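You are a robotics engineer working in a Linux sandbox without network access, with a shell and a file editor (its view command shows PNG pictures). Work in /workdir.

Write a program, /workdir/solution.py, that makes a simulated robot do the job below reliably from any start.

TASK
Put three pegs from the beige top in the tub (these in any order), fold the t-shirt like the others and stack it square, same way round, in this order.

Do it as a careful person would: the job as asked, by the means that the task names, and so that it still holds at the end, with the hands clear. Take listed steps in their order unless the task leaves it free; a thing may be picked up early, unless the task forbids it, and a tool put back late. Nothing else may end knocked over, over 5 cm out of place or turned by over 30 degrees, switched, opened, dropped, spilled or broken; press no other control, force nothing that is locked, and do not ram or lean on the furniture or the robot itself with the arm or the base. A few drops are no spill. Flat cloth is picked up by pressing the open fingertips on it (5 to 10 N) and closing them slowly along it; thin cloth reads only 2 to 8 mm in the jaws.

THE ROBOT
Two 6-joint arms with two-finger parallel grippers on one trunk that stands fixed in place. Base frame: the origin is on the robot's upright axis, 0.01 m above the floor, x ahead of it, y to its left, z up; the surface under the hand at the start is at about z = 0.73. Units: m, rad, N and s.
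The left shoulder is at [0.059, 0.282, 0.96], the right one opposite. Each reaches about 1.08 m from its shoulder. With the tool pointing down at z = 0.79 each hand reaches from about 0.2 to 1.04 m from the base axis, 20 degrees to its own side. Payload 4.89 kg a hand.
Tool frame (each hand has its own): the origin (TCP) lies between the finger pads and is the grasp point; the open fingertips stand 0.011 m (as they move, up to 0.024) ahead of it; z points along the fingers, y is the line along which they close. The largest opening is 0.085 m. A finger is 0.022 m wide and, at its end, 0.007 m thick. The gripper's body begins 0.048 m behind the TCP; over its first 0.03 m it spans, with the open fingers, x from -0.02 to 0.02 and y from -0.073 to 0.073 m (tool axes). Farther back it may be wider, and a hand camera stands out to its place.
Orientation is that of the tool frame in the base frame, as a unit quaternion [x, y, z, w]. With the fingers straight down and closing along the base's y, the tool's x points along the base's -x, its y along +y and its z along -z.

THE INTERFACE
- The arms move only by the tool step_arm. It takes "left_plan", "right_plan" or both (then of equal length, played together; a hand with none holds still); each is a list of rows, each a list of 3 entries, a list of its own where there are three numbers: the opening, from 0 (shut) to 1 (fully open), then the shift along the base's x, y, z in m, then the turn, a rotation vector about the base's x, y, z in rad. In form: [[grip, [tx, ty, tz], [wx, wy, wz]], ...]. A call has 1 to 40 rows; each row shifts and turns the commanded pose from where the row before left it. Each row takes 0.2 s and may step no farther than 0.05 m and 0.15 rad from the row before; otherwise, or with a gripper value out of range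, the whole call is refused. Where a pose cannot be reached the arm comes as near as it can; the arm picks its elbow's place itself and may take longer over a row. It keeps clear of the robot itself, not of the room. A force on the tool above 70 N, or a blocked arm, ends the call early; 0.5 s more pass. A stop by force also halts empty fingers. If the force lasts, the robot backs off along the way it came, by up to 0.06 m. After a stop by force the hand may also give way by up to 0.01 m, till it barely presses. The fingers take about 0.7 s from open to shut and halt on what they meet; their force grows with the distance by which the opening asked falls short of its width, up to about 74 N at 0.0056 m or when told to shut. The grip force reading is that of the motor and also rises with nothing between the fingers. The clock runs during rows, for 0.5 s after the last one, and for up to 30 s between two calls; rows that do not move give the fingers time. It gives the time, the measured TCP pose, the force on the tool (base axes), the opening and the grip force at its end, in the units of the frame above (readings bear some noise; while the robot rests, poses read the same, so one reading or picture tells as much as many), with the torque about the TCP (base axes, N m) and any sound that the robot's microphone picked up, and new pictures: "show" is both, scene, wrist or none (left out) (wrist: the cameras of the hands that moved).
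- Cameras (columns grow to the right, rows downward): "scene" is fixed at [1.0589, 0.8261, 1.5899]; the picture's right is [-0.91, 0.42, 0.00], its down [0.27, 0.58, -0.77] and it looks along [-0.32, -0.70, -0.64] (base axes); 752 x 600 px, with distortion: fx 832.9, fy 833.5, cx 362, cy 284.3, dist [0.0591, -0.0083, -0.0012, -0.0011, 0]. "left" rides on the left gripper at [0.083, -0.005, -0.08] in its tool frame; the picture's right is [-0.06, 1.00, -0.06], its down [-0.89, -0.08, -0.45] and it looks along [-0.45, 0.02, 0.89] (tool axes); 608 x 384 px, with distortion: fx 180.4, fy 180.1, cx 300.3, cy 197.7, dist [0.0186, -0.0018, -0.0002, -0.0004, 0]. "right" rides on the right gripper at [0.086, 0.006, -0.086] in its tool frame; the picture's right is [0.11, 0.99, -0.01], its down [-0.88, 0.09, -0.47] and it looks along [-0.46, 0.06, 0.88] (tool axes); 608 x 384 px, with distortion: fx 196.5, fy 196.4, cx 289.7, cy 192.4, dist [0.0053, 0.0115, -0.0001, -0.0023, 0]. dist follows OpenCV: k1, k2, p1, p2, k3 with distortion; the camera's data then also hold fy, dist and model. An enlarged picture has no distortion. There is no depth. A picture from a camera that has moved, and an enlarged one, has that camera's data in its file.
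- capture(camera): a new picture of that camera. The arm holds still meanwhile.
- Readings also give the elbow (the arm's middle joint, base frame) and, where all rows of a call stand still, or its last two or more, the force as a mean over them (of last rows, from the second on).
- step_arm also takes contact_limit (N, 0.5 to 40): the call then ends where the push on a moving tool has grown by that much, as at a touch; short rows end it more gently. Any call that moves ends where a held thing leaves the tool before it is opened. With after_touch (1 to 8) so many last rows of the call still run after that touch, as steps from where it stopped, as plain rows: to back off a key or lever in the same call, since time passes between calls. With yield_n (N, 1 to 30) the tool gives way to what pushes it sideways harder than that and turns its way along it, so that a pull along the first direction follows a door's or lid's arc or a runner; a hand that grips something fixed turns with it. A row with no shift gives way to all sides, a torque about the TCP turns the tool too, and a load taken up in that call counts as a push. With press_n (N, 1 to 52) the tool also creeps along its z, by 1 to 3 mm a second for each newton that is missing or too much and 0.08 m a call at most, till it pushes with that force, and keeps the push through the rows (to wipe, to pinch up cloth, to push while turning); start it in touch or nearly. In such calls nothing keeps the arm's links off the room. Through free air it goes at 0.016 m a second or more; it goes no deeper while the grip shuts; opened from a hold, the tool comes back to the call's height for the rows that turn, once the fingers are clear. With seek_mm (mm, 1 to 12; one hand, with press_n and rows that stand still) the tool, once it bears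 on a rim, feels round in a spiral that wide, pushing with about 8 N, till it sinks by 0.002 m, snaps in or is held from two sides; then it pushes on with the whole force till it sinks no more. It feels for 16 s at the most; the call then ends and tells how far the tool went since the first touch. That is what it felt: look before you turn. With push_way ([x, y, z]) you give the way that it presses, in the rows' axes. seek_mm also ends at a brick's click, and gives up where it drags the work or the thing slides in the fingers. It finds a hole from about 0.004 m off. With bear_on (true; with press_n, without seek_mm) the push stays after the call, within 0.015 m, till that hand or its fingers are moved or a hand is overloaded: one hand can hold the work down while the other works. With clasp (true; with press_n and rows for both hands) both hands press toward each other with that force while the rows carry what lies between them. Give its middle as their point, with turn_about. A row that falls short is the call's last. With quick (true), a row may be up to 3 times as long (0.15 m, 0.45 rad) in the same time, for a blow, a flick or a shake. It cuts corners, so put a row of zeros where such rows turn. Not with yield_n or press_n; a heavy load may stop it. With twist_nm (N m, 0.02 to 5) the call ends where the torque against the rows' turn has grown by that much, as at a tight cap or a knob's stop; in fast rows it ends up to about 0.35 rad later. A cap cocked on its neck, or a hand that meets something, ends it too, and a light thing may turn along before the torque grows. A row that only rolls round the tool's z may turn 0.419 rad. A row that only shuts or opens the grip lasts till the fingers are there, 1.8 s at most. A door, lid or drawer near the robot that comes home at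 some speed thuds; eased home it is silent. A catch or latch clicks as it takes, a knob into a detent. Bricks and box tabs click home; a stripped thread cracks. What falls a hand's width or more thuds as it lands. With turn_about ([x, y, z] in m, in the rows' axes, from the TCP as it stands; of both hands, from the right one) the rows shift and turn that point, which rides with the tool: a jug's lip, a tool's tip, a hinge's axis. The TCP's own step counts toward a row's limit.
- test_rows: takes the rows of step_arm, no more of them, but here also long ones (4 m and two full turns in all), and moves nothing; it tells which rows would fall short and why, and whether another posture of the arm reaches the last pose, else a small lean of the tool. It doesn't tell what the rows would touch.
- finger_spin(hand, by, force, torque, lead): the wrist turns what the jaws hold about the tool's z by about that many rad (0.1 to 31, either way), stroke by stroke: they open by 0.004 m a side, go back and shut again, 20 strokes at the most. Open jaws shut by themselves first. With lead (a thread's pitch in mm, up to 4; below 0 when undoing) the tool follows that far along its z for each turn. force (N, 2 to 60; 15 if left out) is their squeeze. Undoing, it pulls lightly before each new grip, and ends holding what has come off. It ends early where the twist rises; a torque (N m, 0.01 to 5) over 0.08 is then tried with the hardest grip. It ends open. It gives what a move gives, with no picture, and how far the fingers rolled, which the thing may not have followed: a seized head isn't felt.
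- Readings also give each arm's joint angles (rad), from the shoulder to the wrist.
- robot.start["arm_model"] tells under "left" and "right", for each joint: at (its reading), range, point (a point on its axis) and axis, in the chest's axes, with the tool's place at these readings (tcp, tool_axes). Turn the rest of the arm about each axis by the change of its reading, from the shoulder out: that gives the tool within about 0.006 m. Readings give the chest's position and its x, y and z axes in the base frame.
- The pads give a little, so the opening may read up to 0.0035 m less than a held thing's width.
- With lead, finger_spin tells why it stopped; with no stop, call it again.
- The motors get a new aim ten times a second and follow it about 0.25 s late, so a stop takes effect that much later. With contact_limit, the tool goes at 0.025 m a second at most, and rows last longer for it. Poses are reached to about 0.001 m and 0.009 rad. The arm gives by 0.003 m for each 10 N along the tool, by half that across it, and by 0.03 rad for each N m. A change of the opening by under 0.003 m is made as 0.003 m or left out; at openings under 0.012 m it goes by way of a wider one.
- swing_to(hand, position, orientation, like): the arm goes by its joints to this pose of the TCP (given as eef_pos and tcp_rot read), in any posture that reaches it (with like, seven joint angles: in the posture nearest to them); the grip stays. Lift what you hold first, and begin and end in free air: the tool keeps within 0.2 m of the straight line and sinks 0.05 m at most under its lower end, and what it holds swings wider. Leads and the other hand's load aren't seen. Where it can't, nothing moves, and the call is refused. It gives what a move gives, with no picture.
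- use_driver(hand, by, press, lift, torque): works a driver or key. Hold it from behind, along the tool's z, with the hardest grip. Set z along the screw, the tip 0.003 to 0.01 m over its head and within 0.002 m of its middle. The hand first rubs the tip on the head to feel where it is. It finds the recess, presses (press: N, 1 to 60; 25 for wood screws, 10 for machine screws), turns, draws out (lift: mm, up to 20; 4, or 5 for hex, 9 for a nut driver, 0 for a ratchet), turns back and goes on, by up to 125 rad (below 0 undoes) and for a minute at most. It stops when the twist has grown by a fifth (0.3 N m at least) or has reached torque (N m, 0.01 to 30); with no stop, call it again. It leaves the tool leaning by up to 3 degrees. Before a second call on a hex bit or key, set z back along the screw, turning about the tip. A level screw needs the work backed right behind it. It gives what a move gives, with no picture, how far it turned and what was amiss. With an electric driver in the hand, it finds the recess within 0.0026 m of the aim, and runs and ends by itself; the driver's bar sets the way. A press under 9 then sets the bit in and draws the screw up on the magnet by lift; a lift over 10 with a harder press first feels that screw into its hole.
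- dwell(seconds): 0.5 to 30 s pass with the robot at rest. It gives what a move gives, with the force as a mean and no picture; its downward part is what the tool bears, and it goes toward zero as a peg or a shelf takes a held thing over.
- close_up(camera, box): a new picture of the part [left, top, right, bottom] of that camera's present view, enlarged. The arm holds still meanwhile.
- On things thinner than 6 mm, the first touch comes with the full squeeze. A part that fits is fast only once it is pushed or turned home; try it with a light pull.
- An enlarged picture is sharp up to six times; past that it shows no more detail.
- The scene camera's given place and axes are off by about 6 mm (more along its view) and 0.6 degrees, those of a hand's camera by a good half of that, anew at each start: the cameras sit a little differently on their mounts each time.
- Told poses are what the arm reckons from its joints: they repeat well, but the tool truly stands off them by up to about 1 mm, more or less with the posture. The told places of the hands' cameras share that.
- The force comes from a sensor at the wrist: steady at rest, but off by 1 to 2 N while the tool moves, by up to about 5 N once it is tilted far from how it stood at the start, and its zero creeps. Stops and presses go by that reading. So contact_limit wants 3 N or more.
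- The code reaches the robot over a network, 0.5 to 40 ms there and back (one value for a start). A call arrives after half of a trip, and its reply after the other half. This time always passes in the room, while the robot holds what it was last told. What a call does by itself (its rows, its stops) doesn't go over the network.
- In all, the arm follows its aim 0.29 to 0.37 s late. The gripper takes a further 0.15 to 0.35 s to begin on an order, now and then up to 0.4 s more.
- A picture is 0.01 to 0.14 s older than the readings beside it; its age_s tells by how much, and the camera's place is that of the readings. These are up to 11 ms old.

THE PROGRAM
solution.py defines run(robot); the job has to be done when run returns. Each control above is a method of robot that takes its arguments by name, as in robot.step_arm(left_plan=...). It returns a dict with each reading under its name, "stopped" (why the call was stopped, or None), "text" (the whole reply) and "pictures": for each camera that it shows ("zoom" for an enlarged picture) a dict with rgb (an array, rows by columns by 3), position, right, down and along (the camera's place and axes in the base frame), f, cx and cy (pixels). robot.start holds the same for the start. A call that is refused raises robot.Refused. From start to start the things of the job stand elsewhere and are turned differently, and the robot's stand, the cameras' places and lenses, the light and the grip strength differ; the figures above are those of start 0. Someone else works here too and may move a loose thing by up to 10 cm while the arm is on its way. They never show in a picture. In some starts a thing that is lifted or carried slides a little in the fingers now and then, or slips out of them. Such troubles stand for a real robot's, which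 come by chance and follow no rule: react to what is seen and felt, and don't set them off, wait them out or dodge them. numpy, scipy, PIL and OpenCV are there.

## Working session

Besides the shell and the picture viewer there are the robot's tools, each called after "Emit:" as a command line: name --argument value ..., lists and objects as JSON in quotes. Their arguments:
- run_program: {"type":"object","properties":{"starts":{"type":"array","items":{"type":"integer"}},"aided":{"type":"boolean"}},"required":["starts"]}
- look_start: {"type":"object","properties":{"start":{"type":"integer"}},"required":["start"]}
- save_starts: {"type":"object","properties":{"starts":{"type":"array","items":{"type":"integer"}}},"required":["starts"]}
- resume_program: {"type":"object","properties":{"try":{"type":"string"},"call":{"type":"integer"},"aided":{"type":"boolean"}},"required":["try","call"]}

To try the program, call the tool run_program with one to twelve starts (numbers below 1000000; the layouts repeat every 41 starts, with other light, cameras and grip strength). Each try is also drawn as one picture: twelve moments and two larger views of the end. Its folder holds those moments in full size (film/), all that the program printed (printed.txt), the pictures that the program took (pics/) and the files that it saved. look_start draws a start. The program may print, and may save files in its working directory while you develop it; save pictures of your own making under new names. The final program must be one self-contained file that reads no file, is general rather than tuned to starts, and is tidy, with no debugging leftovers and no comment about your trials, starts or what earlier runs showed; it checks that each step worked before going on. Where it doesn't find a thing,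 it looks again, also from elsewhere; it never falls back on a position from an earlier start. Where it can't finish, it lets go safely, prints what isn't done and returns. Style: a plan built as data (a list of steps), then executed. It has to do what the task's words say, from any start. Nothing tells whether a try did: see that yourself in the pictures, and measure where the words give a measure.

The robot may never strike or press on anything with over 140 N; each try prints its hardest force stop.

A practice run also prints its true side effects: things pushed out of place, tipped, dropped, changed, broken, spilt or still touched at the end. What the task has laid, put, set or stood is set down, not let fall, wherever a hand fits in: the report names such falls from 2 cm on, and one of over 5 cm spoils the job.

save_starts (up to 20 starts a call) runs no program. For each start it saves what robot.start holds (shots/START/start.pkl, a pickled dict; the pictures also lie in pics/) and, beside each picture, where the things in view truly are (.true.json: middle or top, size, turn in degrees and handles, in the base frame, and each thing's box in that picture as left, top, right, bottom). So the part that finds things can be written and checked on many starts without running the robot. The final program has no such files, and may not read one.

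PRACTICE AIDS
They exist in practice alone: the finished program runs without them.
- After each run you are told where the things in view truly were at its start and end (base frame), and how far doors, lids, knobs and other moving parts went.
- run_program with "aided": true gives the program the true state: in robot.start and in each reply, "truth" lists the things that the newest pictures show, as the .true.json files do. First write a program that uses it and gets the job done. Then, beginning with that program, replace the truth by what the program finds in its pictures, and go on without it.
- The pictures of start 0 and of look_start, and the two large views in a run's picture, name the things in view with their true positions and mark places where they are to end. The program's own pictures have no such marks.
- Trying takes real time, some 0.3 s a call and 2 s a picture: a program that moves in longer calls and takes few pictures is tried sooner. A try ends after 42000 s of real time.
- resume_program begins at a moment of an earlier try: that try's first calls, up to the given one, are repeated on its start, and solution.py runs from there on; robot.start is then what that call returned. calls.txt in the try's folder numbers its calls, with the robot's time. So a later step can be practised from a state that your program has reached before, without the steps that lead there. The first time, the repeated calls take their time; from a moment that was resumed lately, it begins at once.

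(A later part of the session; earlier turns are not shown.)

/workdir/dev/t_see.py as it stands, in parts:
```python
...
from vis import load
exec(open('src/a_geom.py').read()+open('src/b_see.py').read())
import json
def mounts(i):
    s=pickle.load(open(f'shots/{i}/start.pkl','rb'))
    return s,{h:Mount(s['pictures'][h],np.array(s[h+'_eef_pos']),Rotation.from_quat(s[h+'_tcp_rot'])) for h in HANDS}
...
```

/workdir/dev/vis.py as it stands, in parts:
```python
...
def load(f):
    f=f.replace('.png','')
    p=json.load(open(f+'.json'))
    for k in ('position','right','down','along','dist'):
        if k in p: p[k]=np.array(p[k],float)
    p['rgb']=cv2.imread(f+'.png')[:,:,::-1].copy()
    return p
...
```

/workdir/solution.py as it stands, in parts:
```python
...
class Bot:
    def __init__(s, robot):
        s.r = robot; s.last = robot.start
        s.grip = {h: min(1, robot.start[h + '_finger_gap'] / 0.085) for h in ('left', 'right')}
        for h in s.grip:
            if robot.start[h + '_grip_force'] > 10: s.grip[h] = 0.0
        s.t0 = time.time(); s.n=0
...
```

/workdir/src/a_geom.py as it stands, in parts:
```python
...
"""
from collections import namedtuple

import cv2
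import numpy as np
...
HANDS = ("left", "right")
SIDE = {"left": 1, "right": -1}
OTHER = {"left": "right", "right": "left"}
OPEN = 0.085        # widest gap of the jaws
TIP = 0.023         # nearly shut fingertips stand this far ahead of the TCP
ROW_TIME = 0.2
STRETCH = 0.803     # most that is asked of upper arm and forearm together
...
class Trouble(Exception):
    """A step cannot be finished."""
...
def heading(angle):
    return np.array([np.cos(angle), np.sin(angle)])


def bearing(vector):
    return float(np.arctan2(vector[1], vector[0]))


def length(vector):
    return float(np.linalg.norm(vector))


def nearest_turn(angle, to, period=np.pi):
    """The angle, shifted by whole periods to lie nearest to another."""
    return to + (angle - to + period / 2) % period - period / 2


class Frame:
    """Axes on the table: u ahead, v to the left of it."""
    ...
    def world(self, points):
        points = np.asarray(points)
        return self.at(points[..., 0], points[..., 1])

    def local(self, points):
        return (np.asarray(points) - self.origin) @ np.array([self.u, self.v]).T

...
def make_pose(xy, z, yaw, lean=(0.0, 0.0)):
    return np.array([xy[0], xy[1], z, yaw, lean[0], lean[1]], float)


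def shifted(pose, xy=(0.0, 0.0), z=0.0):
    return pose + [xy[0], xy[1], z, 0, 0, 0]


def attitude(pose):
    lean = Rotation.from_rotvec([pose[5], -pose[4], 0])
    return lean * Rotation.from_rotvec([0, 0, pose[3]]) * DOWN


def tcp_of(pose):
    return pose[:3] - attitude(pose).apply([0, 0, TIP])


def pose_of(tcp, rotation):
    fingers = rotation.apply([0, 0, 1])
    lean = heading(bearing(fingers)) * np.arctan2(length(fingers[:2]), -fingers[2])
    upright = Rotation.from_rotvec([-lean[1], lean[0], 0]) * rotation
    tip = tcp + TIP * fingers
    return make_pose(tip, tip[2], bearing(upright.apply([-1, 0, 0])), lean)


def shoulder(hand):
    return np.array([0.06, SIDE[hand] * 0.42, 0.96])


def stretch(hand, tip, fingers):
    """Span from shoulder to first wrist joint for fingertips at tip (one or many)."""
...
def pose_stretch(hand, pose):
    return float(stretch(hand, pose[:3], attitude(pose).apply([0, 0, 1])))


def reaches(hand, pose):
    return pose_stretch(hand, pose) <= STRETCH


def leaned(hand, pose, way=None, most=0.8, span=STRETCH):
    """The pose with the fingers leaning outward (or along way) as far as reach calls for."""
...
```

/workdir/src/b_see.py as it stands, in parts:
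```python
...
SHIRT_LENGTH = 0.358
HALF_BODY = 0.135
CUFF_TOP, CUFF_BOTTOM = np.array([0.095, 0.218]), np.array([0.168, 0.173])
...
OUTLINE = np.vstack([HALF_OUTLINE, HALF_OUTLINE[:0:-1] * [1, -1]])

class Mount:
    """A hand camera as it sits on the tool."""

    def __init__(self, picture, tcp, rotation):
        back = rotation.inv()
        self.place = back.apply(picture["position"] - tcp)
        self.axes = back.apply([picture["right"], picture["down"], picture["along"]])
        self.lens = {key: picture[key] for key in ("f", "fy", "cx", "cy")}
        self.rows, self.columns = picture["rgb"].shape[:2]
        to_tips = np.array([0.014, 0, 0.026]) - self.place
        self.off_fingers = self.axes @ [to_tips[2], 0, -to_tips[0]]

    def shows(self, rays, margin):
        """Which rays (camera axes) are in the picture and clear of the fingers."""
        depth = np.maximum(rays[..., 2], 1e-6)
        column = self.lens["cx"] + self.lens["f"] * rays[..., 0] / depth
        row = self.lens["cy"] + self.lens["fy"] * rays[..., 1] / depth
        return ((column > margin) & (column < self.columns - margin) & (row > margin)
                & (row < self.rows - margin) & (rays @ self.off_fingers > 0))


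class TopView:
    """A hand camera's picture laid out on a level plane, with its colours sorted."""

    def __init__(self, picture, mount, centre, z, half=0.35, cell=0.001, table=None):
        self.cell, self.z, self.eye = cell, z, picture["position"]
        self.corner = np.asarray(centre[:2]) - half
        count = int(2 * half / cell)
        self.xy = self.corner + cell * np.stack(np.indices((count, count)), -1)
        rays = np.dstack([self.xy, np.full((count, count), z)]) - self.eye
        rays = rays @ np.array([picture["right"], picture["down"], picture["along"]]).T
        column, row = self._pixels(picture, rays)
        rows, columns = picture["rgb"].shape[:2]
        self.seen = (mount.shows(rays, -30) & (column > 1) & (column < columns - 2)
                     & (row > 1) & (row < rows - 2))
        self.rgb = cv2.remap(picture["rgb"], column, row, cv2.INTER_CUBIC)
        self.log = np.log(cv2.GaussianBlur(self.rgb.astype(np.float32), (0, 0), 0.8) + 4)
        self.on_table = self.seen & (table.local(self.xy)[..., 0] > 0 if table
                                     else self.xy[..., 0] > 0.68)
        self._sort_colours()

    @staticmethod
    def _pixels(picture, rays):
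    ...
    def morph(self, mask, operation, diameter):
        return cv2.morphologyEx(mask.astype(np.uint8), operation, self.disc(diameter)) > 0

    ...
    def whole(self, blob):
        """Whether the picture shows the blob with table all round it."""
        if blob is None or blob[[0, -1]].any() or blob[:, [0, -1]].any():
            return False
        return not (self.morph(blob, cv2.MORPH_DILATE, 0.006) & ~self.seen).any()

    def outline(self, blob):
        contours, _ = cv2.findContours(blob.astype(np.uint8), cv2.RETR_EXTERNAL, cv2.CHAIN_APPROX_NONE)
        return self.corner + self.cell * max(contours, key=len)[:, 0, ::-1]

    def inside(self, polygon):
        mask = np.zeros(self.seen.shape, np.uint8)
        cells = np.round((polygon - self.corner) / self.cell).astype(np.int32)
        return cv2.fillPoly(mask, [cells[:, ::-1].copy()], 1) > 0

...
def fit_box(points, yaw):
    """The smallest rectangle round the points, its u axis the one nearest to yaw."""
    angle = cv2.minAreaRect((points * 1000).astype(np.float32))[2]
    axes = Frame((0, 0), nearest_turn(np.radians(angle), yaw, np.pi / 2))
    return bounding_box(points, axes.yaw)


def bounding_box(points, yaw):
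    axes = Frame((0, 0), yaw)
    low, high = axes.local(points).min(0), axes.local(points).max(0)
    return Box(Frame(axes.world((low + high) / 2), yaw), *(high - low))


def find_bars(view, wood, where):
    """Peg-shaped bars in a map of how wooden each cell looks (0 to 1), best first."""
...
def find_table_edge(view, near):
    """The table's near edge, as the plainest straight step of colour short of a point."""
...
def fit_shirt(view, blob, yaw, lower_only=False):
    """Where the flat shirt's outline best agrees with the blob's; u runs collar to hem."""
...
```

View /workdir/pics/m1.png

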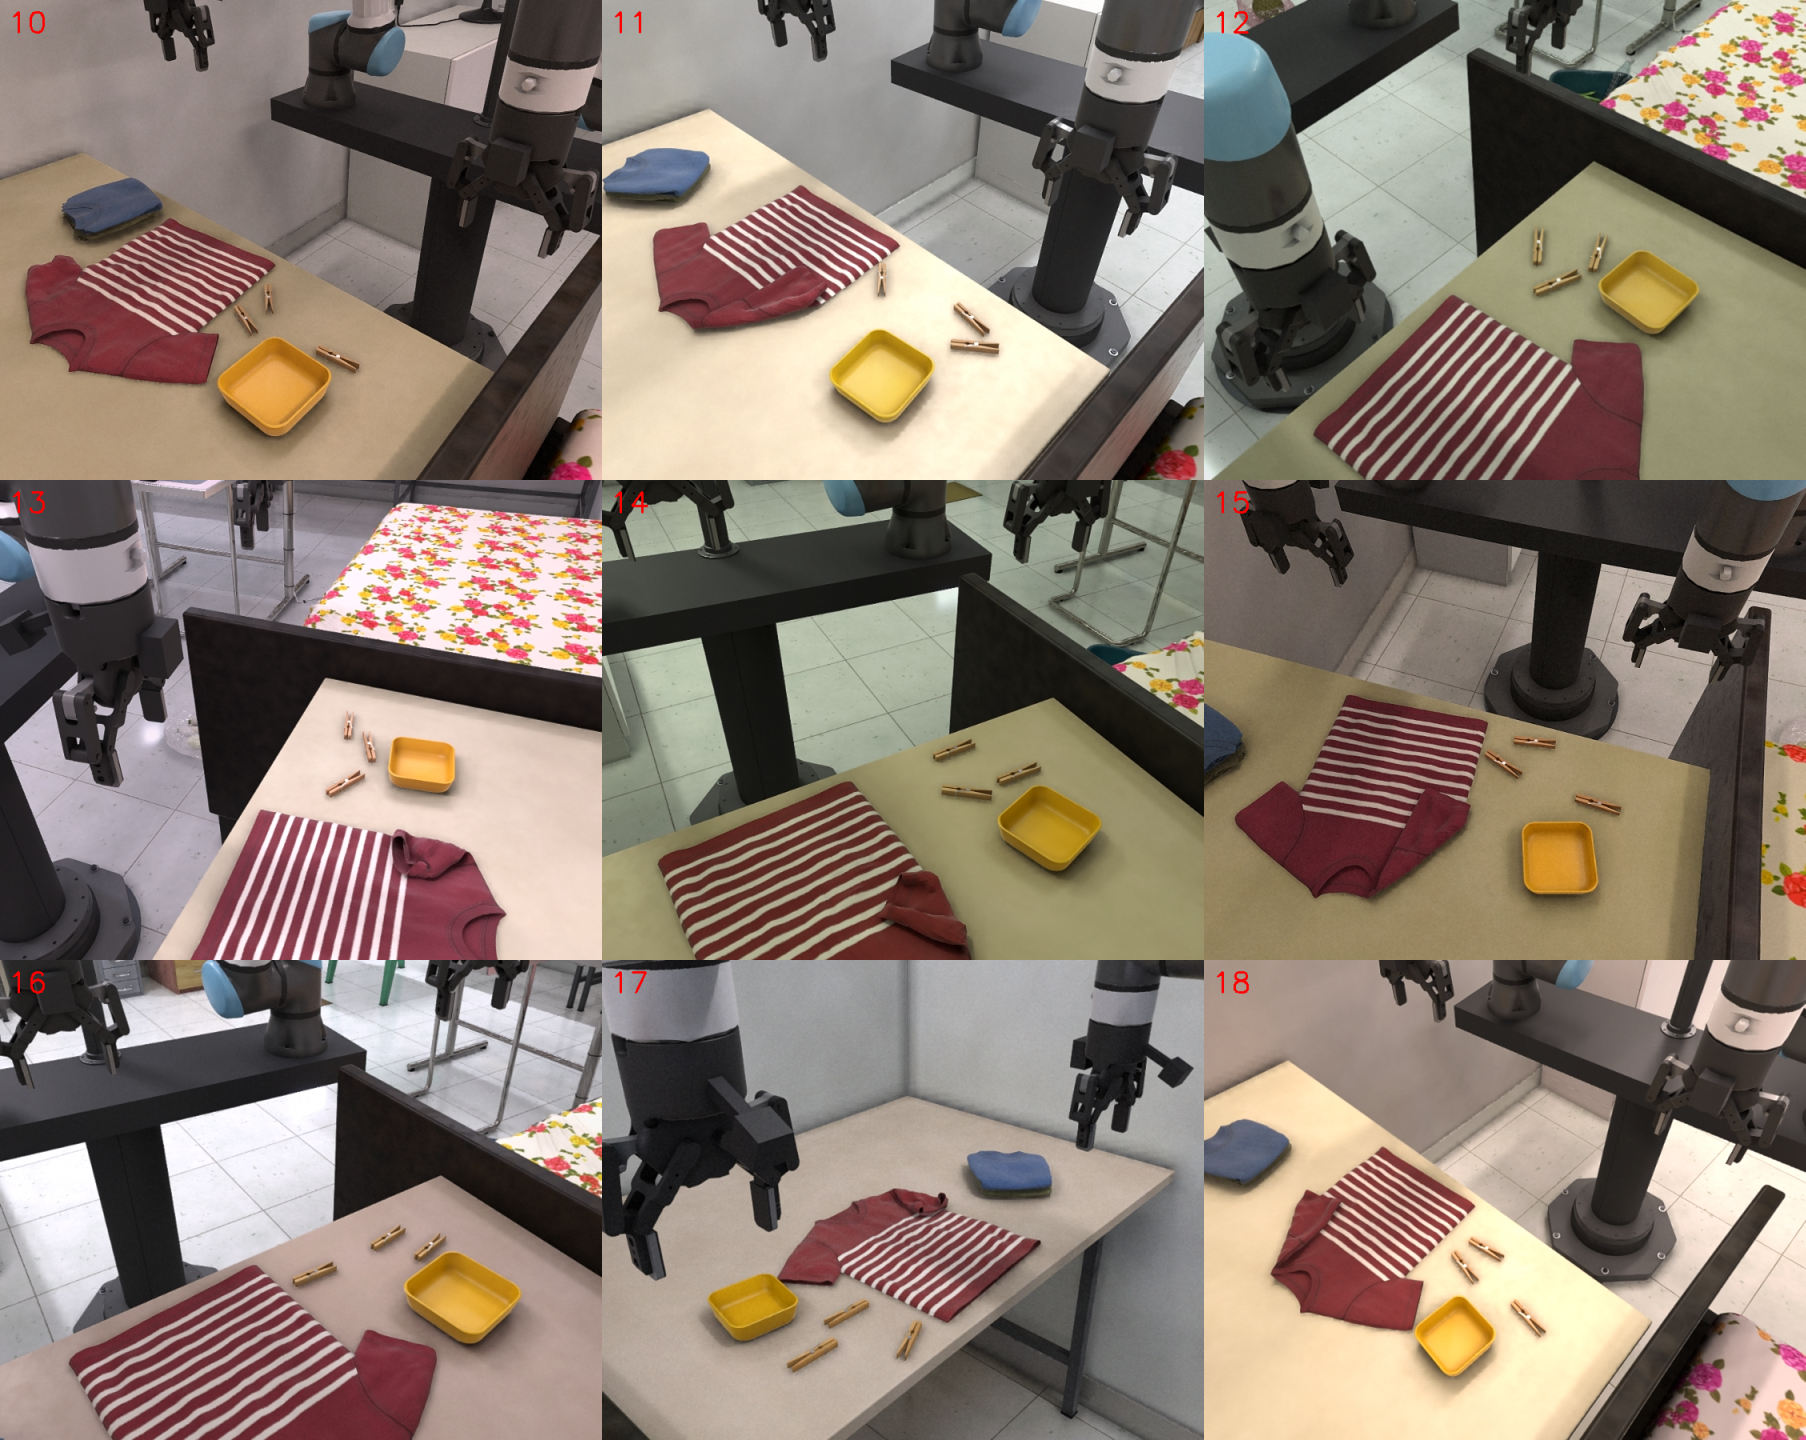

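```bash
cd /workdir; python3 - <<'E'
s=open('src/b_see.py').read()
s=s.replace('''        self.off_fingers = self.axes @ [to_tips[2], 0, -to_tips[0]]
''','''        self.off_fingers = self.axes @ [to_tips[2], 0, -to_tips[0]]
        self.error = np.zeros(6)

    def corrected(self, picture, error=None):
        """The picture with the camera's shift and turn on its bracket taken out."""
        error = self.error if error is None else error
        axes = camera_axes(picture)
        right, down, along = Rotation.from_rotvec(error[3:]).as_matrix() @ axes
        return dict(picture, position=picture["position"] + error[:3] @ axes,
                    right=right, down=down, along=along)

    def calibrate(self, pictures, centre, z, table):
        """Finds the error that makes several pictures of flat things agree."""
        for _ in range(2):
            shots = [self.corrected(picture) for picture in pictures]
            views = [TopView(shot, self, centre, z, 0.2, table=table) for shot in shots]
            matches = []
            for a, b in combinations(range(len(views)), 2):
                places = match_views(views[a], views[b])
                matches.append([(pictures[i], rays_to(shots[i], xy, z)) for i, xy in zip((a, b), places)])

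            def misfit(error):
                gaps = [error / ([0.004] * 3 + [0.007] * 3)]
                for pair in matches:
                    one, other = (land(self.corrected(p, error), rays, z) for p, rays in pair)
                    gaps.append((one - other).ravel() / 0.001)
                return np.concatenate(gaps)

            self.error = optimize.least_squares(misfit, self.error, loss="soft_l1", x_scale=0.003).x
        if length(self.error[:3]) > 0.015 or length(self.error[3:]) > 0.03:
            self.error = np.zeros(6)
''')
s=s.replace('''class Mount:''','''def camera_axes(picture):
    return np.array([picture["right"], picture["down"], picture["along"]])


def rays_to(picture, xy, z):
    points = np.concatenate([xy, np.full(xy.shape[:-1] + (1,), z)], -1)
    return (points - picture["position"]) @ camera_axes(picture).T


def land(picture, rays, z):
    ways, eye = rays @ camera_axes(picture), picture["position"]
    return eye[:2] + ways[:, :2] * (z - eye[2]) / ways[:, 2:]


def match_views(one, other):
    """Places of the same corners in two top views."""
    usable = one.on_table & other.on_table & ~(one.yellow | one.blue)
    usable = one.morph(usable, cv2.MORPH_ERODE, 0.04).astype(np.uint8)
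    greys = [np.clip(170 * np.exp(view.light), 0, 255).astype(np.uint8) for view in (one, other)]
    greys = [np.where(one.on_table & other.on_table, grey, np.uint8(170)) for grey in greys]
    seeds = cv2.goodFeaturesToTrack(greys[0], 80, 0.12, 8, mask=usable, blockSize=7)
    if seeds is None:
        return np.zeros((0, 2)), np.zeros((0, 2))
    moved, found, _ = cv2.calcOpticalFlowPyrLK(*greys, seeds, None, winSize=(21, 21), maxLevel=3)
    good = (found[:, 0] > 0) & (np.linalg.norm(moved - seeds, axis=-1)[:, 0] * one.cell < 0.02)
    return tuple(one.corner + one.cell * cells[good, 0, ::-1] for cells in (seeds, moved))


class Mount:''')
s=s.replace('''        rays = np.dstack([self.xy, np.full((count, count), z)]) - self.eye
        rays = rays @ np.array([picture["right"], picture["down"], picture["along"]]).T
''','''        rays = rays_to(picture, self.xy, z)
''')
s+='''

def find_pegs(view, tub):
    """The pegs that lie on the table outside the tub."""
    wood = np.clip((view.warm - view.cool - 0.12) / 0.25, 0, 1) * (view.cool < -0.03)
    near_tub = view.inside(tub.frame.box(*np.array([-1, 1, -1, 1]) * (tub.length / 2 + 0.002)))
    solid = view.tub()
    if solid is not None:
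        near_tub = view.morph(solid, cv2.MORPH_DILATE, 0.006)
    else:
        near_tub |= view.morph(view.morph(view.yellow, cv2.MORPH_OPEN, 0.02), cv2.MORPH_DILATE, 0.008)
    return find_bars(view, wood, view.on_table & ~near_tub)


def fit_pile(view, blob):
    """The top shirt of the pile; u runs from its fold to its collar, known by the notch."""
    points = view.outline(blob)
    first = fit_box(points, 0.0).frame.yaw

    def notch(box):
        u, v = box.frame.local(points).T
        tips = [u[(side * v > 0.03) & (side * v < 0.06)].max() for side in (1, -1)]
        return np.mean(tips) - u[np.abs(v) < 0.02].max() + 0.2 * (box.length - box.width)

    return max((bounding_box(points, nearest_turn(first + k * np.pi / 2, 0, 2 * np.pi))
                for k in range(4)), key=notch)
'''
open('src/b_see.py','w').write(s)
s=open('src/a_geom.py').read()
s=s.replace('from collections import namedtuple\n','from collections import namedtuple\nfrom itertools import combinations, product\n')
open('src/a_geom.py','w').write(s)
E
cat > src/c_arms.py <<'E'


# ---------------------------------------------------------------- the arms

class Arms:
    """Moves the hands through poses and takes pictures with their cameras."""

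    def __init__(self, robot):
        self.robot, self.reading = robot, robot.start
        self.asked_gap = {hand: min(self.gap(hand), OPEN) for hand in HANDS}
        self.mounts = {hand: Mount(self.raw_picture(hand), *self.tool(hand)) for hand in HANDS}

    def tool(self, hand):
        return (np.array(self.reading[hand + "_eef_pos"]),
                Rotation.from_quat(self.reading[hand + "_tcp_rot"]))

    def pose(self, hand):
        return pose_of(*self.tool(hand))

    def gap(self, hand):
        return self.reading[hand + "_finger_gap"]

    def raw_picture(self, hand):
        return self.robot.capture(camera=hand)["pictures"][hand]

    def picture(self, hand, around=None, z=None):
        """What a hand's camera sees, enlarged round some points if they are given."""
        mount = self.mounts[hand]
        if around is None:
            return mount.corrected(self.raw_picture(hand))
        tcp, rotation = self.tool(hand)
        points = np.column_stack([around, np.full(len(around), z)])
        rays = (rotation.inv().apply(points - tcp) - mount.place) @ mount.axes.T
        pixels = mount.lens["f"] * rays[:, :2] / rays[:, 2:] + [mount.lens["cx"], mount.lens["cy"]]
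        full = np.array([mount.columns, mount.rows])
        share = max(((np.ptp(pixels, axis=0) + 24) / full).max(), 0.25)
        if share > 0.85:
            return mount.corrected(self.raw_picture(hand))
        low = np.clip((pixels.min(0) + pixels.max(0) - share * full) / 2, 0, (1 - share) * full)
        box = [int(edge) for edge in (*low, *(low + share * full))]
        return mount.corrected(self.robot.close_up(camera=hand, box=box)["pictures"]["zoom"])

    def _play(self, rows, **options):
        """Plays rows of any number; gives the reason if they were stopped."""
        for first in range(0, len(next(iter(rows.values()))), 40):
            plans = {hand + "_plan": rows[hand][first:first + 40] for hand in rows}
            self.reading = self.robot.step_arm(**plans, **options)
            if self.reading["stopped"]:
                return self.reading["stopped"]
        return None

    def _row(self, hand, shift=(0, 0, 0), turn=(0, 0, 0)):
        return [float(np.clip(self.asked_gap[hand] / OPEN, 0, 1)),
                [float(x) for x in shift], [float(x) for x in turn]]

    def follow(self, paths, speed=0.22, gap=None, **options):
        """Takes each hand through its poses, the hands keeping step with each other."""
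        if gap is not None:
            self.asked_gap.update({hand: gap for hand in paths})
        tracks = {hand: [self.pose(hand)] for hand in paths}
        for goals in zip(*paths.values()):
            legs = [goal - tracks[hand][-1] for hand, goal in zip(paths, goals)]
            count = max(max(length(leg[:3]) / (speed * ROW_TIME), (abs(leg[3]) + length(leg[4:])) / 0.145)
                        for leg in legs)
            for hand, goal in zip(paths, goals):
                tracks[hand].extend(np.linspace(tracks[hand][-1], goal, int(count) + 2)[1:])
        rows = {hand: [self._row(hand, tcp_of(b) - tcp_of(a), (attitude(b) * attitude(a).inv()).as_rotvec())
                       for a, b in zip(track, track[1:])] for hand, track in tracks.items()}
        return self._play(rows, **options)

    def move(self, hand, *poses, **options):
        return self.follow({hand: poses}, **options)

    def set_jaws(self, hands, gap):
        self.asked_gap.update({hand: gap for hand in hands})
        self._play({hand: [self._row(hand)] for hand in hands})

    def press_and_shut(self, hands, force, settle=5, drift=None):
        """Presses the open fingertips down and shuts them slowly along the cloth."""
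        rows = {}
        for hand in hands:
            rows[hand] = [self._row(hand)] * settle
            gaps = np.linspace(self.asked_gap[hand], 0, int(self.asked_gap[hand] / 0.006) + 2)[1:]
            across = np.append(heading(self.pose(hand)[3]), 0)
            for index, gap in enumerate(gaps):
                self.asked_gap[hand] = gap
                shift = 0.0012 * (-1) ** index * across if drift is None else np.append(drift, 0) / len(gaps)
                rows[hand].append(self._row(hand, shift))
            rows[hand] += [self._row(hand)] * 2
        self._play(rows, press_n=force, push_way=[0, 0, -1])

    def travel(self, hand, pose, clear_z, gap=None):
        """Takes one hand to a pose by a way no lower than clear_z, the other standing aside."""
        self.park(OTHER[hand], clear_z)
        return self._hop(hand, pose, clear_z, gap)

    def park(self, hand, clear_z):
        rest = make_pose((0.5, {"left": 0.46, "right": -0.4}[hand]), 1.06, -SIDE[hand] * 0.8)
        if length(self.pose(hand)[:3] - rest[:3]) > 0.02:
            self._hop(hand, rest, clear_z, None)

    def _hop(self, hand, pose, clear_z, gap):
        ends = (self.pose(hand), pose)
        raised = [leaned(hand, shifted(end, z=clear_z - end[2])) for end in ends if end[2] < clear_z - 0.005]
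        return self.move(hand, *raised, pose, gap=gap)

    def viewpoint(self, points, z, hands=HANDS, above=None, yaws=None, lowest=0.2):
        """The hand and pose from which all points show, as nearly from above as can be."""
        above = np.mean(points, 0) if above is None else above
        targets = np.column_stack([points, np.full(len(points), z)])
        best = (np.inf, None, None)
        for hand in hands:
            mount = self.mounts[hand]
            toward = Frame(above, bearing(above - shoulder(hand)[:2]))
            back, aside, height = (grid.ravel() for grid in np.meshgrid(
                np.arange(-0.03, 0.31, 0.03), [-0.05, 0, 0.05], np.arange(lowest, 0.58, 0.035)))
            eyes = np.column_stack([toward.at(-back, aside), z + height])
            price = 2 * np.hypot(back, aside) / height + height
            now = self.pose(hand)
            for yaw, out, over in product(np.radians(np.arange(-120, 121, 30)) if yaws is None else yaws,
                                          (-0.15, 0, 0.15, 0.3, 0.45), (-0.17, 0, 0.17)):
                lean = out * toward.u + over * toward.v
                tool = attitude(make_pose((0, 0), 0, yaw, lean)).as_matrix()
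                tips = eyes + tool @ ([0, 0, TIP] - mount.place)
                hidden = ~mount.shows((targets - eyes[:, None]) @ tool @ mount.axes.T, 10)
                cost = (price + 3 * hidden.sum(1) + 0.2 * np.linalg.norm(tips - now[:3], axis=1)
                        + 0.03 * abs(yaw - now[3]) + 0.1 * length(lean))
                cost[(stretch(hand, tips, tool[:, 2]) > STRETCH - 0.01) | (tips[:, 2] < z + 0.085)] = np.inf
                if cost.min() < best[0]:
                    tip = tips[cost.argmin()]
                    best = (cost.min(), hand, make_pose(tip, tip[2], yaw, lean))
        if best[1] is None:
            raise Trouble("no hand can get a view of the work")
        return best[1:]
E
cat > src/d_job.py <<'E'


# ---------------------------------------------------------------- the job

PILE_HEIGHT = 0.036
K = dict(hem_in=0.012, hem_gap=0.024, drag_h=0.18, slide=0.035, cuff_f=0.6, cuff_in=0.016, cuff_gap=0.024,
         side_end=0.0, side_h=0.075, side_roll=0.6, half_mode="v", half_gap=0.03, half_h=0.1,
         bite=0.03, lay_lean=0.9)


class Job:
    def __init__(self, robot):
        self.arms = Arms(robot)
        self.z = 0.74           # the table's height, until it has been felt
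        self.table = None       # origin on the near edge, u across the table
        self.shirt_at = None
        self.tub = None
        self.pile = None
        self.back = None        # the shirt lying face down: origin at the collar, u to the hem

    # ------------------------------------------------------------ looking

    def travel(self, hand, pose, gap=None):
        return self.arms.travel(hand, pose, self.z + 0.09, gap)

    def view(self, hand, points, height, zoom=True):
        z, centre = self.z + height, (points.min(0) + points.max(0)) / 2
        picture = self.arms.picture(hand, points if zoom else None, z)
        half = np.ptp(points, axis=0).max() / 2 + 0.1
        return TopView(picture, self.arms.mounts[hand], centre, z, half, table=self.table)

    def look(self, points, height=0.003, zoom=True, **wishes):
        """A top view of the region round the points, taken from above them."""
        hand, pose = self.arms.viewpoint(points, self.z + height, **wishes)
        self.travel(hand, pose)
        return self.view(hand, points, height, zoom)

    def find(self, thing, points, height=0.003, **wishes):
        """Looks till a thing shows whole: first where it is expected, then round about."""
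        middle = points.mean(0)
        elsewhere = [Frame(middle, 0).box(-0.2, 0.2, y - 0.25, y + 0.25) for y in (0, 0.2, -0.2)]
        for attempt in range(6):
            view = self.look(points, height, zoom=attempt == 0, **wishes)
            blob = getattr(view, thing)()
            if view.whole(blob):
                return view, blob
            wishes = {}
            if blob is not None:
                box = bounding_box(view.xy[blob], 0.0)
                u, v = box.length / 2 + 0.05, box.width / 2 + 0.05
                points = box.frame.box(-u, u, -v, v)
            elif elsewhere:
                points = elsewhere.pop(0)
        raise Trouble(f"the {thing} cannot be seen")

    def find_tub(self, near):
        view, blob = self.find("tub", Frame(near, self.table.yaw).box(-0.1, 0.1, -0.1, 0.1), 0.03)
        self.tub = fit_box(view.outline(blob), self.tub.frame.yaw if self.tub else self.table.yaw)

    def find_pile(self, near):
        region = Frame(near, self.table.yaw).box(-0.14, 0.14, -0.14, 0.14)
        self.pile = fit_pile(*self.find("pile", region, PILE_HEIGHT - 0.006, hands=("right",)))

    def survey(self):
        """Finds the table's edge and height, trues the cameras and finds tub and pile."""
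        ahead = Frame((0.83, self.arms.pose("right")[1] + 0.08), 0)
        view, blob = self.find("shirt", ahead.box(-0.26, 0.24, -0.3, 0.3))
        self.shirt_at = view.xy[blob].mean(0)
        hem = np.array([view.xy[blob][:, 0].min(), self.shirt_at[1]])
        for rise in (0.3, 0.38, 0.45):
            view = self.look(Frame(hem, 0).box(-0.14, 0.08, -0.25, 0.25), 0, zoom=False,
                             above=hem + [0.04, 0], lowest=rise)
            edge = find_table_edge(view, hem + [0.06, 0])
            if edge:
                break
        else:
            raise Trouble("the table's edge cannot be seen")
        self.table = edge
        self.feel_table()
        for hand in HANDS:
            self.true_camera(hand)
        view = self.look(self.table.box(-0.06, 0.06, -0.25, 0.25), 0, zoom=False, above=self.table.at(0.04, 0))
        self.table = find_table_edge(view, self.table.at(0.1, 0)) or self.table
        self.find_pile(self.shirt_at - 0.32 * self.table.v)
        self.find_tub(self.shirt_at + 0.29 * self.table.v)

    def feel_table(self):
        view = self.look(self.table.box(0, 0.2, 0, 0.36), zoom=False)
        bare = view.on_table & (np.abs(view.warm) < 0.12) & (np.abs(view.cool) < 0.12) & (view.light > -0.6)
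        room = ndimage.distance_transform_edt(view.morph(bare, cv2.MORPH_CLOSE, 0.003)) * view.cell
        detour = np.linalg.norm(view.xy - self.table.at(0.05, 0.2), axis=-1)
        spot = view.xy[np.unravel_index(np.argmax(np.minimum(room, 0.045) - 0.1 * detour), room.shape)]
        hand, pose = self.handiest(lambda hand: make_pose(spot, self.z + 0.035, 0))
        self.travel(hand, pose, gap=0.0)
        if not self.arms.move(hand, shifted(pose, z=-0.07), speed=0.02, contact_limit=4):
            raise Trouble("the table was not felt")
        self.z = self.arms.pose(hand)[2] - 0.001

    def true_camera(self, hand):
        centre = self.table.at(0.1, 0.08 if hand == "left" else -0.02)
        region = Frame(centre, self.table.yaw).box(-0.07, 0.07, -0.11, 0.11)
        pictures = []
        for yaw, lowest in ((-1.6, 0.24), (-0.5, 0.38), (0.5, 0.2), (1.6, 0.3)):
            self.travel(*self.arms.viewpoint(region, self.z, (hand,), yaws=[yaw * SIDE[hand]], lowest=lowest))
            pictures.append(self.arms.raw_picture(hand))
        self.arms.mounts[hand].calibrate(pictures, centre, self.z + 0.005, self.table)

    @staticmethod
    def handiest(pose_for):
        """The hand that has to stretch least for its pose, and that pose."""
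        return min(((hand, pose_for(hand)) for hand in HANDS), key=lambda pair: pose_stretch(*pair))

    # ------------------------------------------------------------ pegs

    def loose_pegs(self, wide=False):
        v = self.table.local(self.tub.frame.origin)[1]
        region = self.table.box(0, 0.42, v - 0.4, v + 0.17) if wide else self.table.box(0, 0.3, v - 0.22, v + 0.14)
        view = self.look(region, 0.008, zoom=False)
        return [peg for peg in find_pegs(view, self.tub) if self.table.local(peg.centre)[1] < v + 0.22]

    def stow_pegs(self):
        slots = [0.021, 0.0, -0.021]
        for _ in range(9):
            if not slots:
                break
            pegs = self.loose_pegs() or self.loose_pegs(wide=True)
            if not pegs:
                break
            peg = max(pegs, key=lambda peg: length(peg.centre - self.tub.frame.origin))
            hand = min(HANDS, key=lambda hand: max(length(place - shoulder(hand)[:2])
                                                   for place in (peg.centre, self.tub.frame.origin)))
            if self.take_peg(hand, peg) and self.lay_peg(hand, slots[0]):
                slots.pop(0)
        if slots:
            raise Trouble("not all three pegs are in the tub")

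    def peg_pose(self, hand, xy, height, yaw):
        yaw = nearest_turn(yaw, -SIDE[hand] * 0.9)
        pose = leaned(hand, make_pose(xy, self.z + 0.1, yaw), heading(yaw), most=0.3)
        pose[2] = self.z + height + 0.011 * np.sin(length(pose[4:]))
        return leaned(hand, pose)

    def take_peg(self, hand, peg):
        for _ in range(3):
            over = leaned(hand, shifted(self.peg_pose(hand, peg.centre, 0, peg.yaw), z=0.09))
            self.travel(hand, over, gap=0.026)
            view = self.view(hand, Frame(*peg).box(-0.06, 0.06, -0.08, 0.08), 0.008)
            seen = min(find_pegs(view, self.tub), key=lambda bar: length(bar.centre - peg.centre), default=None)
            if seen is None:
                return False
            peg, strayed = seen, length(seen.centre - peg.centre)
            if strayed < 0.008:
                break
        grasp = self.peg_pose(hand, peg.centre, 0.003, peg.yaw)
        self.arms.move(hand, shifted(grasp, z=0.038))
        self.arms.move(hand, grasp, speed=0.025, contact_limit=6)
        if self.arms.pose(hand)[2] < grasp[2] + 0.005:
            self.arms.set_jaws([hand], 0.007)
        self.arms.move(hand, leaned(hand, shifted(grasp, z=0.09)), speed=0.12)
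        return self.holds_peg(hand)

    def holds_peg(self, hand):
        return 0.0075 < self.arms.gap(hand) < 0.02 and self.arms.reading[hand + "_grip_force"] > 3

    def lay_peg(self, hand, slot):
        for _ in range(3):
            tub = self.tub.frame
            rest = self.peg_pose(hand, tub.at(slot, 0), 0.008, tub.yaw + np.pi / 2)
            self.travel(hand, leaned(hand, shifted(rest, z=0.16)))
            view = self.view(hand, tub.box(-0.1, 0.1, -0.1, 0.1), 0.03, zoom=False)
            blob = view.tub()
            if view.whole(blob):
                self.tub = fit_box(view.outline(blob), tub.yaw)
            else:
                self.find_tub(tub.origin)
            if length(self.tub.frame.origin - tub.origin) < 0.006:
                break
        if not self.holds_peg(hand):
            return False
        self.arms.move(hand, leaned(hand, shifted(rest, z=0.035)))
        self.arms.move(hand, rest, speed=0.025, contact_limit=4)
        self.arms.set_jaws([hand], 0.019)
        self.arms.move(hand, leaned(hand, shifted(rest, z=0.09)), speed=0.12)
        return True

    # ------------------------------------------------------------ cloth

    def pinch_pose(self, hand, xy, closing, near_yaw=0.0, height=0.004):
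        """Fingertips level on the cloth, the jaws closing along a bearing."""
        yaw = nearest_turn(closing + np.pi / 2, near_yaw)
        pose = leaned(hand, make_pose(xy, self.z + height, yaw), heading(yaw), span=STRETCH - 0.012)
        return shifted(pose, z=0.011 * np.sin(length(pose[4:])))

    def pinch(self, poses, gap, force=6, **how):
        """Takes up cloth with each hand at its pose; tells whether all hold some."""
        if len(poses) == 1:
            self.travel(*[(hand, shifted(pose, z=0.006)) for hand, pose in poses.items()][0], gap=gap)
        else:
            self.arms.follow({hand: [leaned(hand, shifted(pose, z=0.08)), shifted(pose, z=0.006)]
                              for hand, pose in poses.items()}, gap=gap)
        self.arms.press_and_shut(list(poses), force, **how)
        return self.holds_cloth(*poses)

    def holds_cloth(self, *hands):
        return all(self.arms.gap(hand) > 0.0007 for hand in hands)

    def let_go(self, hands, slide=(0.0, 0.0), gap=0.016):
        """Opens the jaws, slides them off the cloth's edge, which uncurls it, and rises."""
        self.arms.set_jaws(hands, gap)
        paths = {}
        for hand in hands:
            off = leaned(hand, shifted(self.arms.pose(hand), slide))
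            paths[hand] = [off, leaned(hand, shifted(off, z=0.06), most=1.0)]
        self.arms.follow(paths, speed=0.12)

    def look_at_front(self):
        view, blob = self.find("shirt", Frame(self.shirt_at, self.table.yaw).box(-0.22, 0.2, -0.24, 0.24),
                               above=self.shirt_at - 0.1 * self.table.u)
        self.shirt_at = view.xy[blob].mean(0)
        return view, blob, fit_shirt(view, blob, self.table.yaw + np.pi, lower_only=True)

    def lane(self):
        """Where to lay the turned shirt: between pile and tub, near both arms."""
        pile = self.pile.frame.box(-self.pile.length / 2, self.pile.length / 2,
                                   -self.pile.width / 2, self.pile.width / 2)
        rightmost = self.table.local(pile)[:, 1].max() + CUFF_TOP[1] + 0.02
        leftmost = self.table.local(self.tub.frame.origin)[1] - 0.06 - CUFF_BOTTOM[1] - 0.005
        v = leftmost if leftmost > rightmost else (leftmost + rightmost) / 2
        return Frame(self.table.at(0, v), self.table.yaw)

    def turn_over(self):
        view, blob, front = self.look_at_front()
        spread = HALF_BODY - 0.02
        edge = front.local(view.outline(blob))
        poses = {}
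        for hand in HANDS:
            v = -SIDE[hand] * spread
            hem = edge[np.abs(edge[:, 1] - v) < 0.01, 0].max()
            poses[hand] = self.pinch_pose(hand, front.at(hem - K["hem_in"], v), front.yaw, -SIDE[hand] * np.pi / 2)
        for hand in HANDS:
            self.arms.park(hand, self.z + 0.09)
        if not self.pinch(poses, K["hem_gap"]):
            raise Trouble("the hem was not caught")
        lane = self.lane()

        def through(stations, speed):
            return self.arms.follow({hand: [leaned(hand, make_pose(
                lane.at(u, SIDE[hand] * spread), self.z + height, lane.yaw - SIDE[hand] * np.pi / 2))
                for u, height in stations] for hand in HANDS}, speed=speed)

        end = 0.335
        while not all(reaches(hand, leaned(hand, make_pose(lane.at(end + K["slide"], SIDE[hand] * spread),
                                                           self.z + 0.02, 0))) for hand in HANDS):
            end -= 0.005
        h = K["drag_h"]
        through([(0.08, 0.15), (0.05, 0.3), (-0.08, 0.37), (-0.07, h + 0.02)], 0.2)
        through([(0.05, h), (0.18, h * 0.62), (end - 0.03, 0.03), (end, 0.016)], 0.15)
        self.let_go(HANDS, K["slide"] * lane.u)
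        self.back = Frame(lane.at(end + 0.02 - SHIRT_LENGTH, 0), lane.yaw)
        view, blob = self.find("shirt", self.back.world(OUTLINE * [1.15, 1.1] - [0.03, 0]))
        self.back = fit_shirt(view, blob, lane.yaw)

    def fold_side(self, side):
        back = self.back
        cuff = CUFF_TOP + K["cuff_f"] * (CUFF_BOTTOM - CUFF_TOP)
        view, blob = self.find("shirt", back.world(OUTLINE * [1.15, 1.1] - [0.03, 0]))
        edge = back.local(view.outline(blob)) * [1, side]
        out = edge[np.abs(edge[:, 0] - cuff[0]) < 0.003, 1].max() - K["cuff_in"]
        end = 2 * self.pile.width / 2 - out + 0.025 + K["side_end"]
        inward = -side * back.v

        def landing(hand):
            return make_pose(back.at(cuff[0], side * end), self.z + 0.02, back.yaw, -K["side_roll"] * inward)

        hand = min(HANDS, key=lambda hand: max(pose_stretch(hand, landing(hand)), pose_stretch(
            hand, make_pose(back.at(cuff[0], side * out), self.z, 0))))
        start = self.pinch_pose(hand, back.at(cuff[0], side * out), back.yaw + np.pi / 2)
        if not self.pinch({hand: start}, K["cuff_gap"]):
            raise Trouble("the sleeve was not caught")
        self.arc(hand, start, landing(hand), K["side_h"])
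        self.let_go([hand], K["slide"] * inward)

    def arc(self, hand, start, end, height, speed=0.14):
        angles = np.linspace(0, np.pi, 9)[1:]
        return self.arms.move(hand, *[leaned(hand, shifted(start + (end - start) * (1 - np.cos(a)) / 2,
                                                           z=height * np.sin(a))) for a in angles], speed=speed)

    def fold_half(self):
        view, blob = self.find("shirt", self.back.box(-0.03, 0.39, -0.12, 0.12), 0.01, above=self.back.at(0.25, 0))
        strip = fit_box(view.outline(blob), self.back.yaw)
        back = self.back = Frame(strip.frame.at(-strip.length / 2, 0), strip.frame.yaw)
        spot = back.at(strip.length - 0.016, 0)
        hand, _ = self.handiest(lambda hand: make_pose(spot, self.z, 0))
        if K["half_mode"] == "v":
            start = self.pinch_pose(hand, spot, back.yaw + np.pi / 2, height=0.008)
        else:
            start = self.pinch_pose(hand, spot, back.yaw, -SIDE[hand] * np.pi / 2, height=0.008)
        if not self.pinch({hand: start}, K["half_gap"], settle=6):
            raise Trouble("the hem was not caught")
        self.arc(hand, start, make_pose(back.at(0.045, 0), self.z + 0.03, start[3], 0.7 * back.u), K["half_h"])
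        self.let_go([hand], -K["slide"] * back.u, gap=max(0.016, K["half_gap"] * 0.8))

    def stack(self):
        self.find_pile(self.pile.frame.origin)
        view, blob = self.find("shirt", self.back.box(-0.04, 0.24, -0.12, 0.12), 0.015, above=self.back.at(0.14, 0))
        packet = fit_box(view.outline(blob), self.back.yaw)
        hand, pile, frame = "right", self.pile.frame, packet.frame
        gap = K["bite"] + 0.015
        start = self.pinch_pose(hand, frame.at(packet.length / 2 - K["bite"] + gap / 2, 0), frame.yaw, np.pi / 2, 0.014)
        if not self.pinch({hand: start}, gap, force=8, settle=8):
            raise Trouble("the folded shirt was not caught")
        top = self.z + PILE_HEIGHT
        fold = -packet.length / 2

        def at(u, height, lean):
            return leaned(hand, make_pose(pile.at(u, 0), top + height, pile.yaw + np.pi / 2, lean * pile.u))

        self.arms.move(hand, leaned(hand, shifted(start, -0.03 * frame.u, 0.1)),
                       leaned(hand, shifted(start, -0.1 * frame.u, 0.24)), speed=0.14)
        self.arms.move(hand, at(0.125, 0.21, 0), at(0.125, 0.15, 0), speed=0.16)
        self.arms.move(hand, at(0.03, 0.125, 0.3), speed=0.1)
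        self.arms.move(hand, at(fold + 0.05, 0.07, 0.7 * K["lay_lean"]), at(fold + 0.02, 0.02, K["lay_lean"]), speed=0.1)
        self.let_go([hand], -0.05 * pile.u, gap=0.03)
        self.look(pile.box(-0.13, 0.13, -0.12, 0.12), 0.05, hands=(hand,), lowest=0.3)


PLAN = [
    ("look the table over", Job.survey, ()),
    ("put the three pegs in the tub", Job.stow_pegs, ()),
    ("turn the shirt face down", Job.turn_over, ()),
    ("fold the left side in", Job.fold_side, (1,)),
    ("fold the right side in", Job.fold_side, (-1,)),
    ("fold the hem up to the collar", Job.fold_half, ()),
    ("stack the shirt on the pile", Job.stack, ()),
]


def run(robot):
    job = Job(robot)
    for index, (_, step, arguments) in enumerate(PLAN):
        try:
            step(job, *arguments)
        except (Trouble, robot.Refused) as trouble:
            print(f"Stopped: {trouble}. Not done: {'; '.join(name for name, _, _ in PLAN[index:])}.")
            break
    for hand in HANDS:
        job.arms.park(hand, job.z + 0.15)
E
cat > dev/hooks.py <<'E'


# ---- development hooks
import time as _time, pickle as _pickle, sys as _sys, traceback as _tb
_run = run
class _Spy:
    def __init__(s, robot):
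        s.r = robot; s.start = robot.start; s.Refused = robot.Refused; s.n = 0; s.t0 = _time.time(); s.log = open('log.txt', 'w', buffering=1); s.truth = None; s.k = 0
    def note(s, *a): print(*a, file=s.log)
    def where(s):
        return '/'.join(f.name for f in _tb.extract_stack() if hasattr(Job, f.name) and f.name not in ('travel', '__init__'))
    def __getattr__(s, name):
        def call(**k):
            w = s.where()
            cloth = name == 'step_arm' and not w.startswith(('survey', 'stow')) and 'look' not in w and w and (any(0 < k[p][-1][0] < .2 or k[p][-1][0] == 0 for p in k if p.endswith('_plan')))
            L = getattr(s.r, name)(**k); s.n += 1
            if L.get('truth'): s.truth = L['truth']
            if name == 'step_arm':
                s.note(f"[{s.n}] {w} t={L['clock']:.1f} w={_time.time()-s.t0:.0f}", *[f"| {h[0]} {L[h+'_eef_pos']} F{L[h+'_contact_force']} g{L[h+'_finger_gap']} {L[h+'_grip_force']}" for h in HANDS if h+'_plan' in k], (L['stopped'] or '')[:150])
                if SNAP and not w.startswith(('survey', 'stow')) and 'look' not in w and any(k[p][-1][0] == 0 and L[p[:-5]+'_finger_gap'] > .0005 for p in k if p.endswith('_plan')):
                    p = s.r.capture(camera='scene')['pictures']['scene']; s.n += 1
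                    cv2.imwrite(f's{s.n:03d}_{w.split("/")[0]}.jpg', p['rgb'][:, :, ::-1])
            return L
        return call
_view = Job.view
def _view2(self, hand, points, height, zoom=True):
    v = _view(self, hand, points, height, zoom); s = self.arms.robot
    im = v.rgb[:, :, ::-1].copy(); im[~v.seen] //= 2
    name = f'v{s.n:03d}_{s.where().split("/")[0]}'
    cv2.imwrite(name + '.jpg', im, [1, 93])
    _pickle.dump(dict(corner=v.corner, z=v.z, eye=v.eye, hand=hand, truth=s.truth, err={h: self.arms.mounts[h].error for h in HANDS}, z0=self.z,
        **{k: (f.origin, f.yaw) for k, f in (('table', self.table), ('back', self.back), ('pile', self.pile and self.pile.frame), ('tub', self.tub and self.tub.frame)) if f}), open(name + '.pkl', 'wb'))
    s.note('   view', name, hand, np.round(v.eye, 3))
    return v
Job.view = _view2
def run(robot):
    spy = _Spy(robot)
    K.update(VARIANTS.get(robot.start['pictures']['scene']['f'], {})) if 'K' in globals() else 0
    globals()['note'] = spy.note
    jobs = []; init = Job.__init__
    def init2(self, r): init(self, r); jobs.append(self)
    Job.__init__ = init2
    try: _run(spy)
    finally:
        j = jobs[0]
        spy.note('z', j.z, 'table', j.table and (j.table.origin, j.table.yaw), 'pile', j.pile and (j.pile.frame.origin, j.pile.frame.yaw, j.pile[1:]), 'err', {h: np.round(j.arms.mounts[h].error*1000, 1) for h in HANDS})
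E
cat > build.py <<'E'
import sys,pickle,glob
# build.py final | build.py "variants dict by start" [snap] [extra files]
src=''.join(open(f).read() for f in sorted(glob.glob('/workdir/src/*.py')))
if sys.argv[1]!='final':
    V=eval(sys.argv[1]); V2={pickle.load(open(f'/workdir/shots/{i}/start.pkl','rb'))['pictures']['scene']['f']:v for i,v in V.items()}
    assert len(V2)==len(V)
    src+=f'\nVARIANTS={V2!r}\nSNAP={len(sys.argv)>2 and sys.argv[2]=="1"}\n'+open('/workdir/dev/hooks.py').read()+''.join(open(f).read() for f in sys.argv[3:])
open('/workdir/solution.py','w').write(src); compile(src,'solution.py','exec')
E
python3 build.py "{2:{}, 43:dict(hem_in=.006,hem_gap=.024,half_gap=.06,bite=.04), 7:dict(half_mode='u',half_gap=.026,drag_h=.12), 13:dict(hem_in=.017,hem_gap=.026,half_h=.06,bite=.022)}" 1
```

```text
(no output)
```

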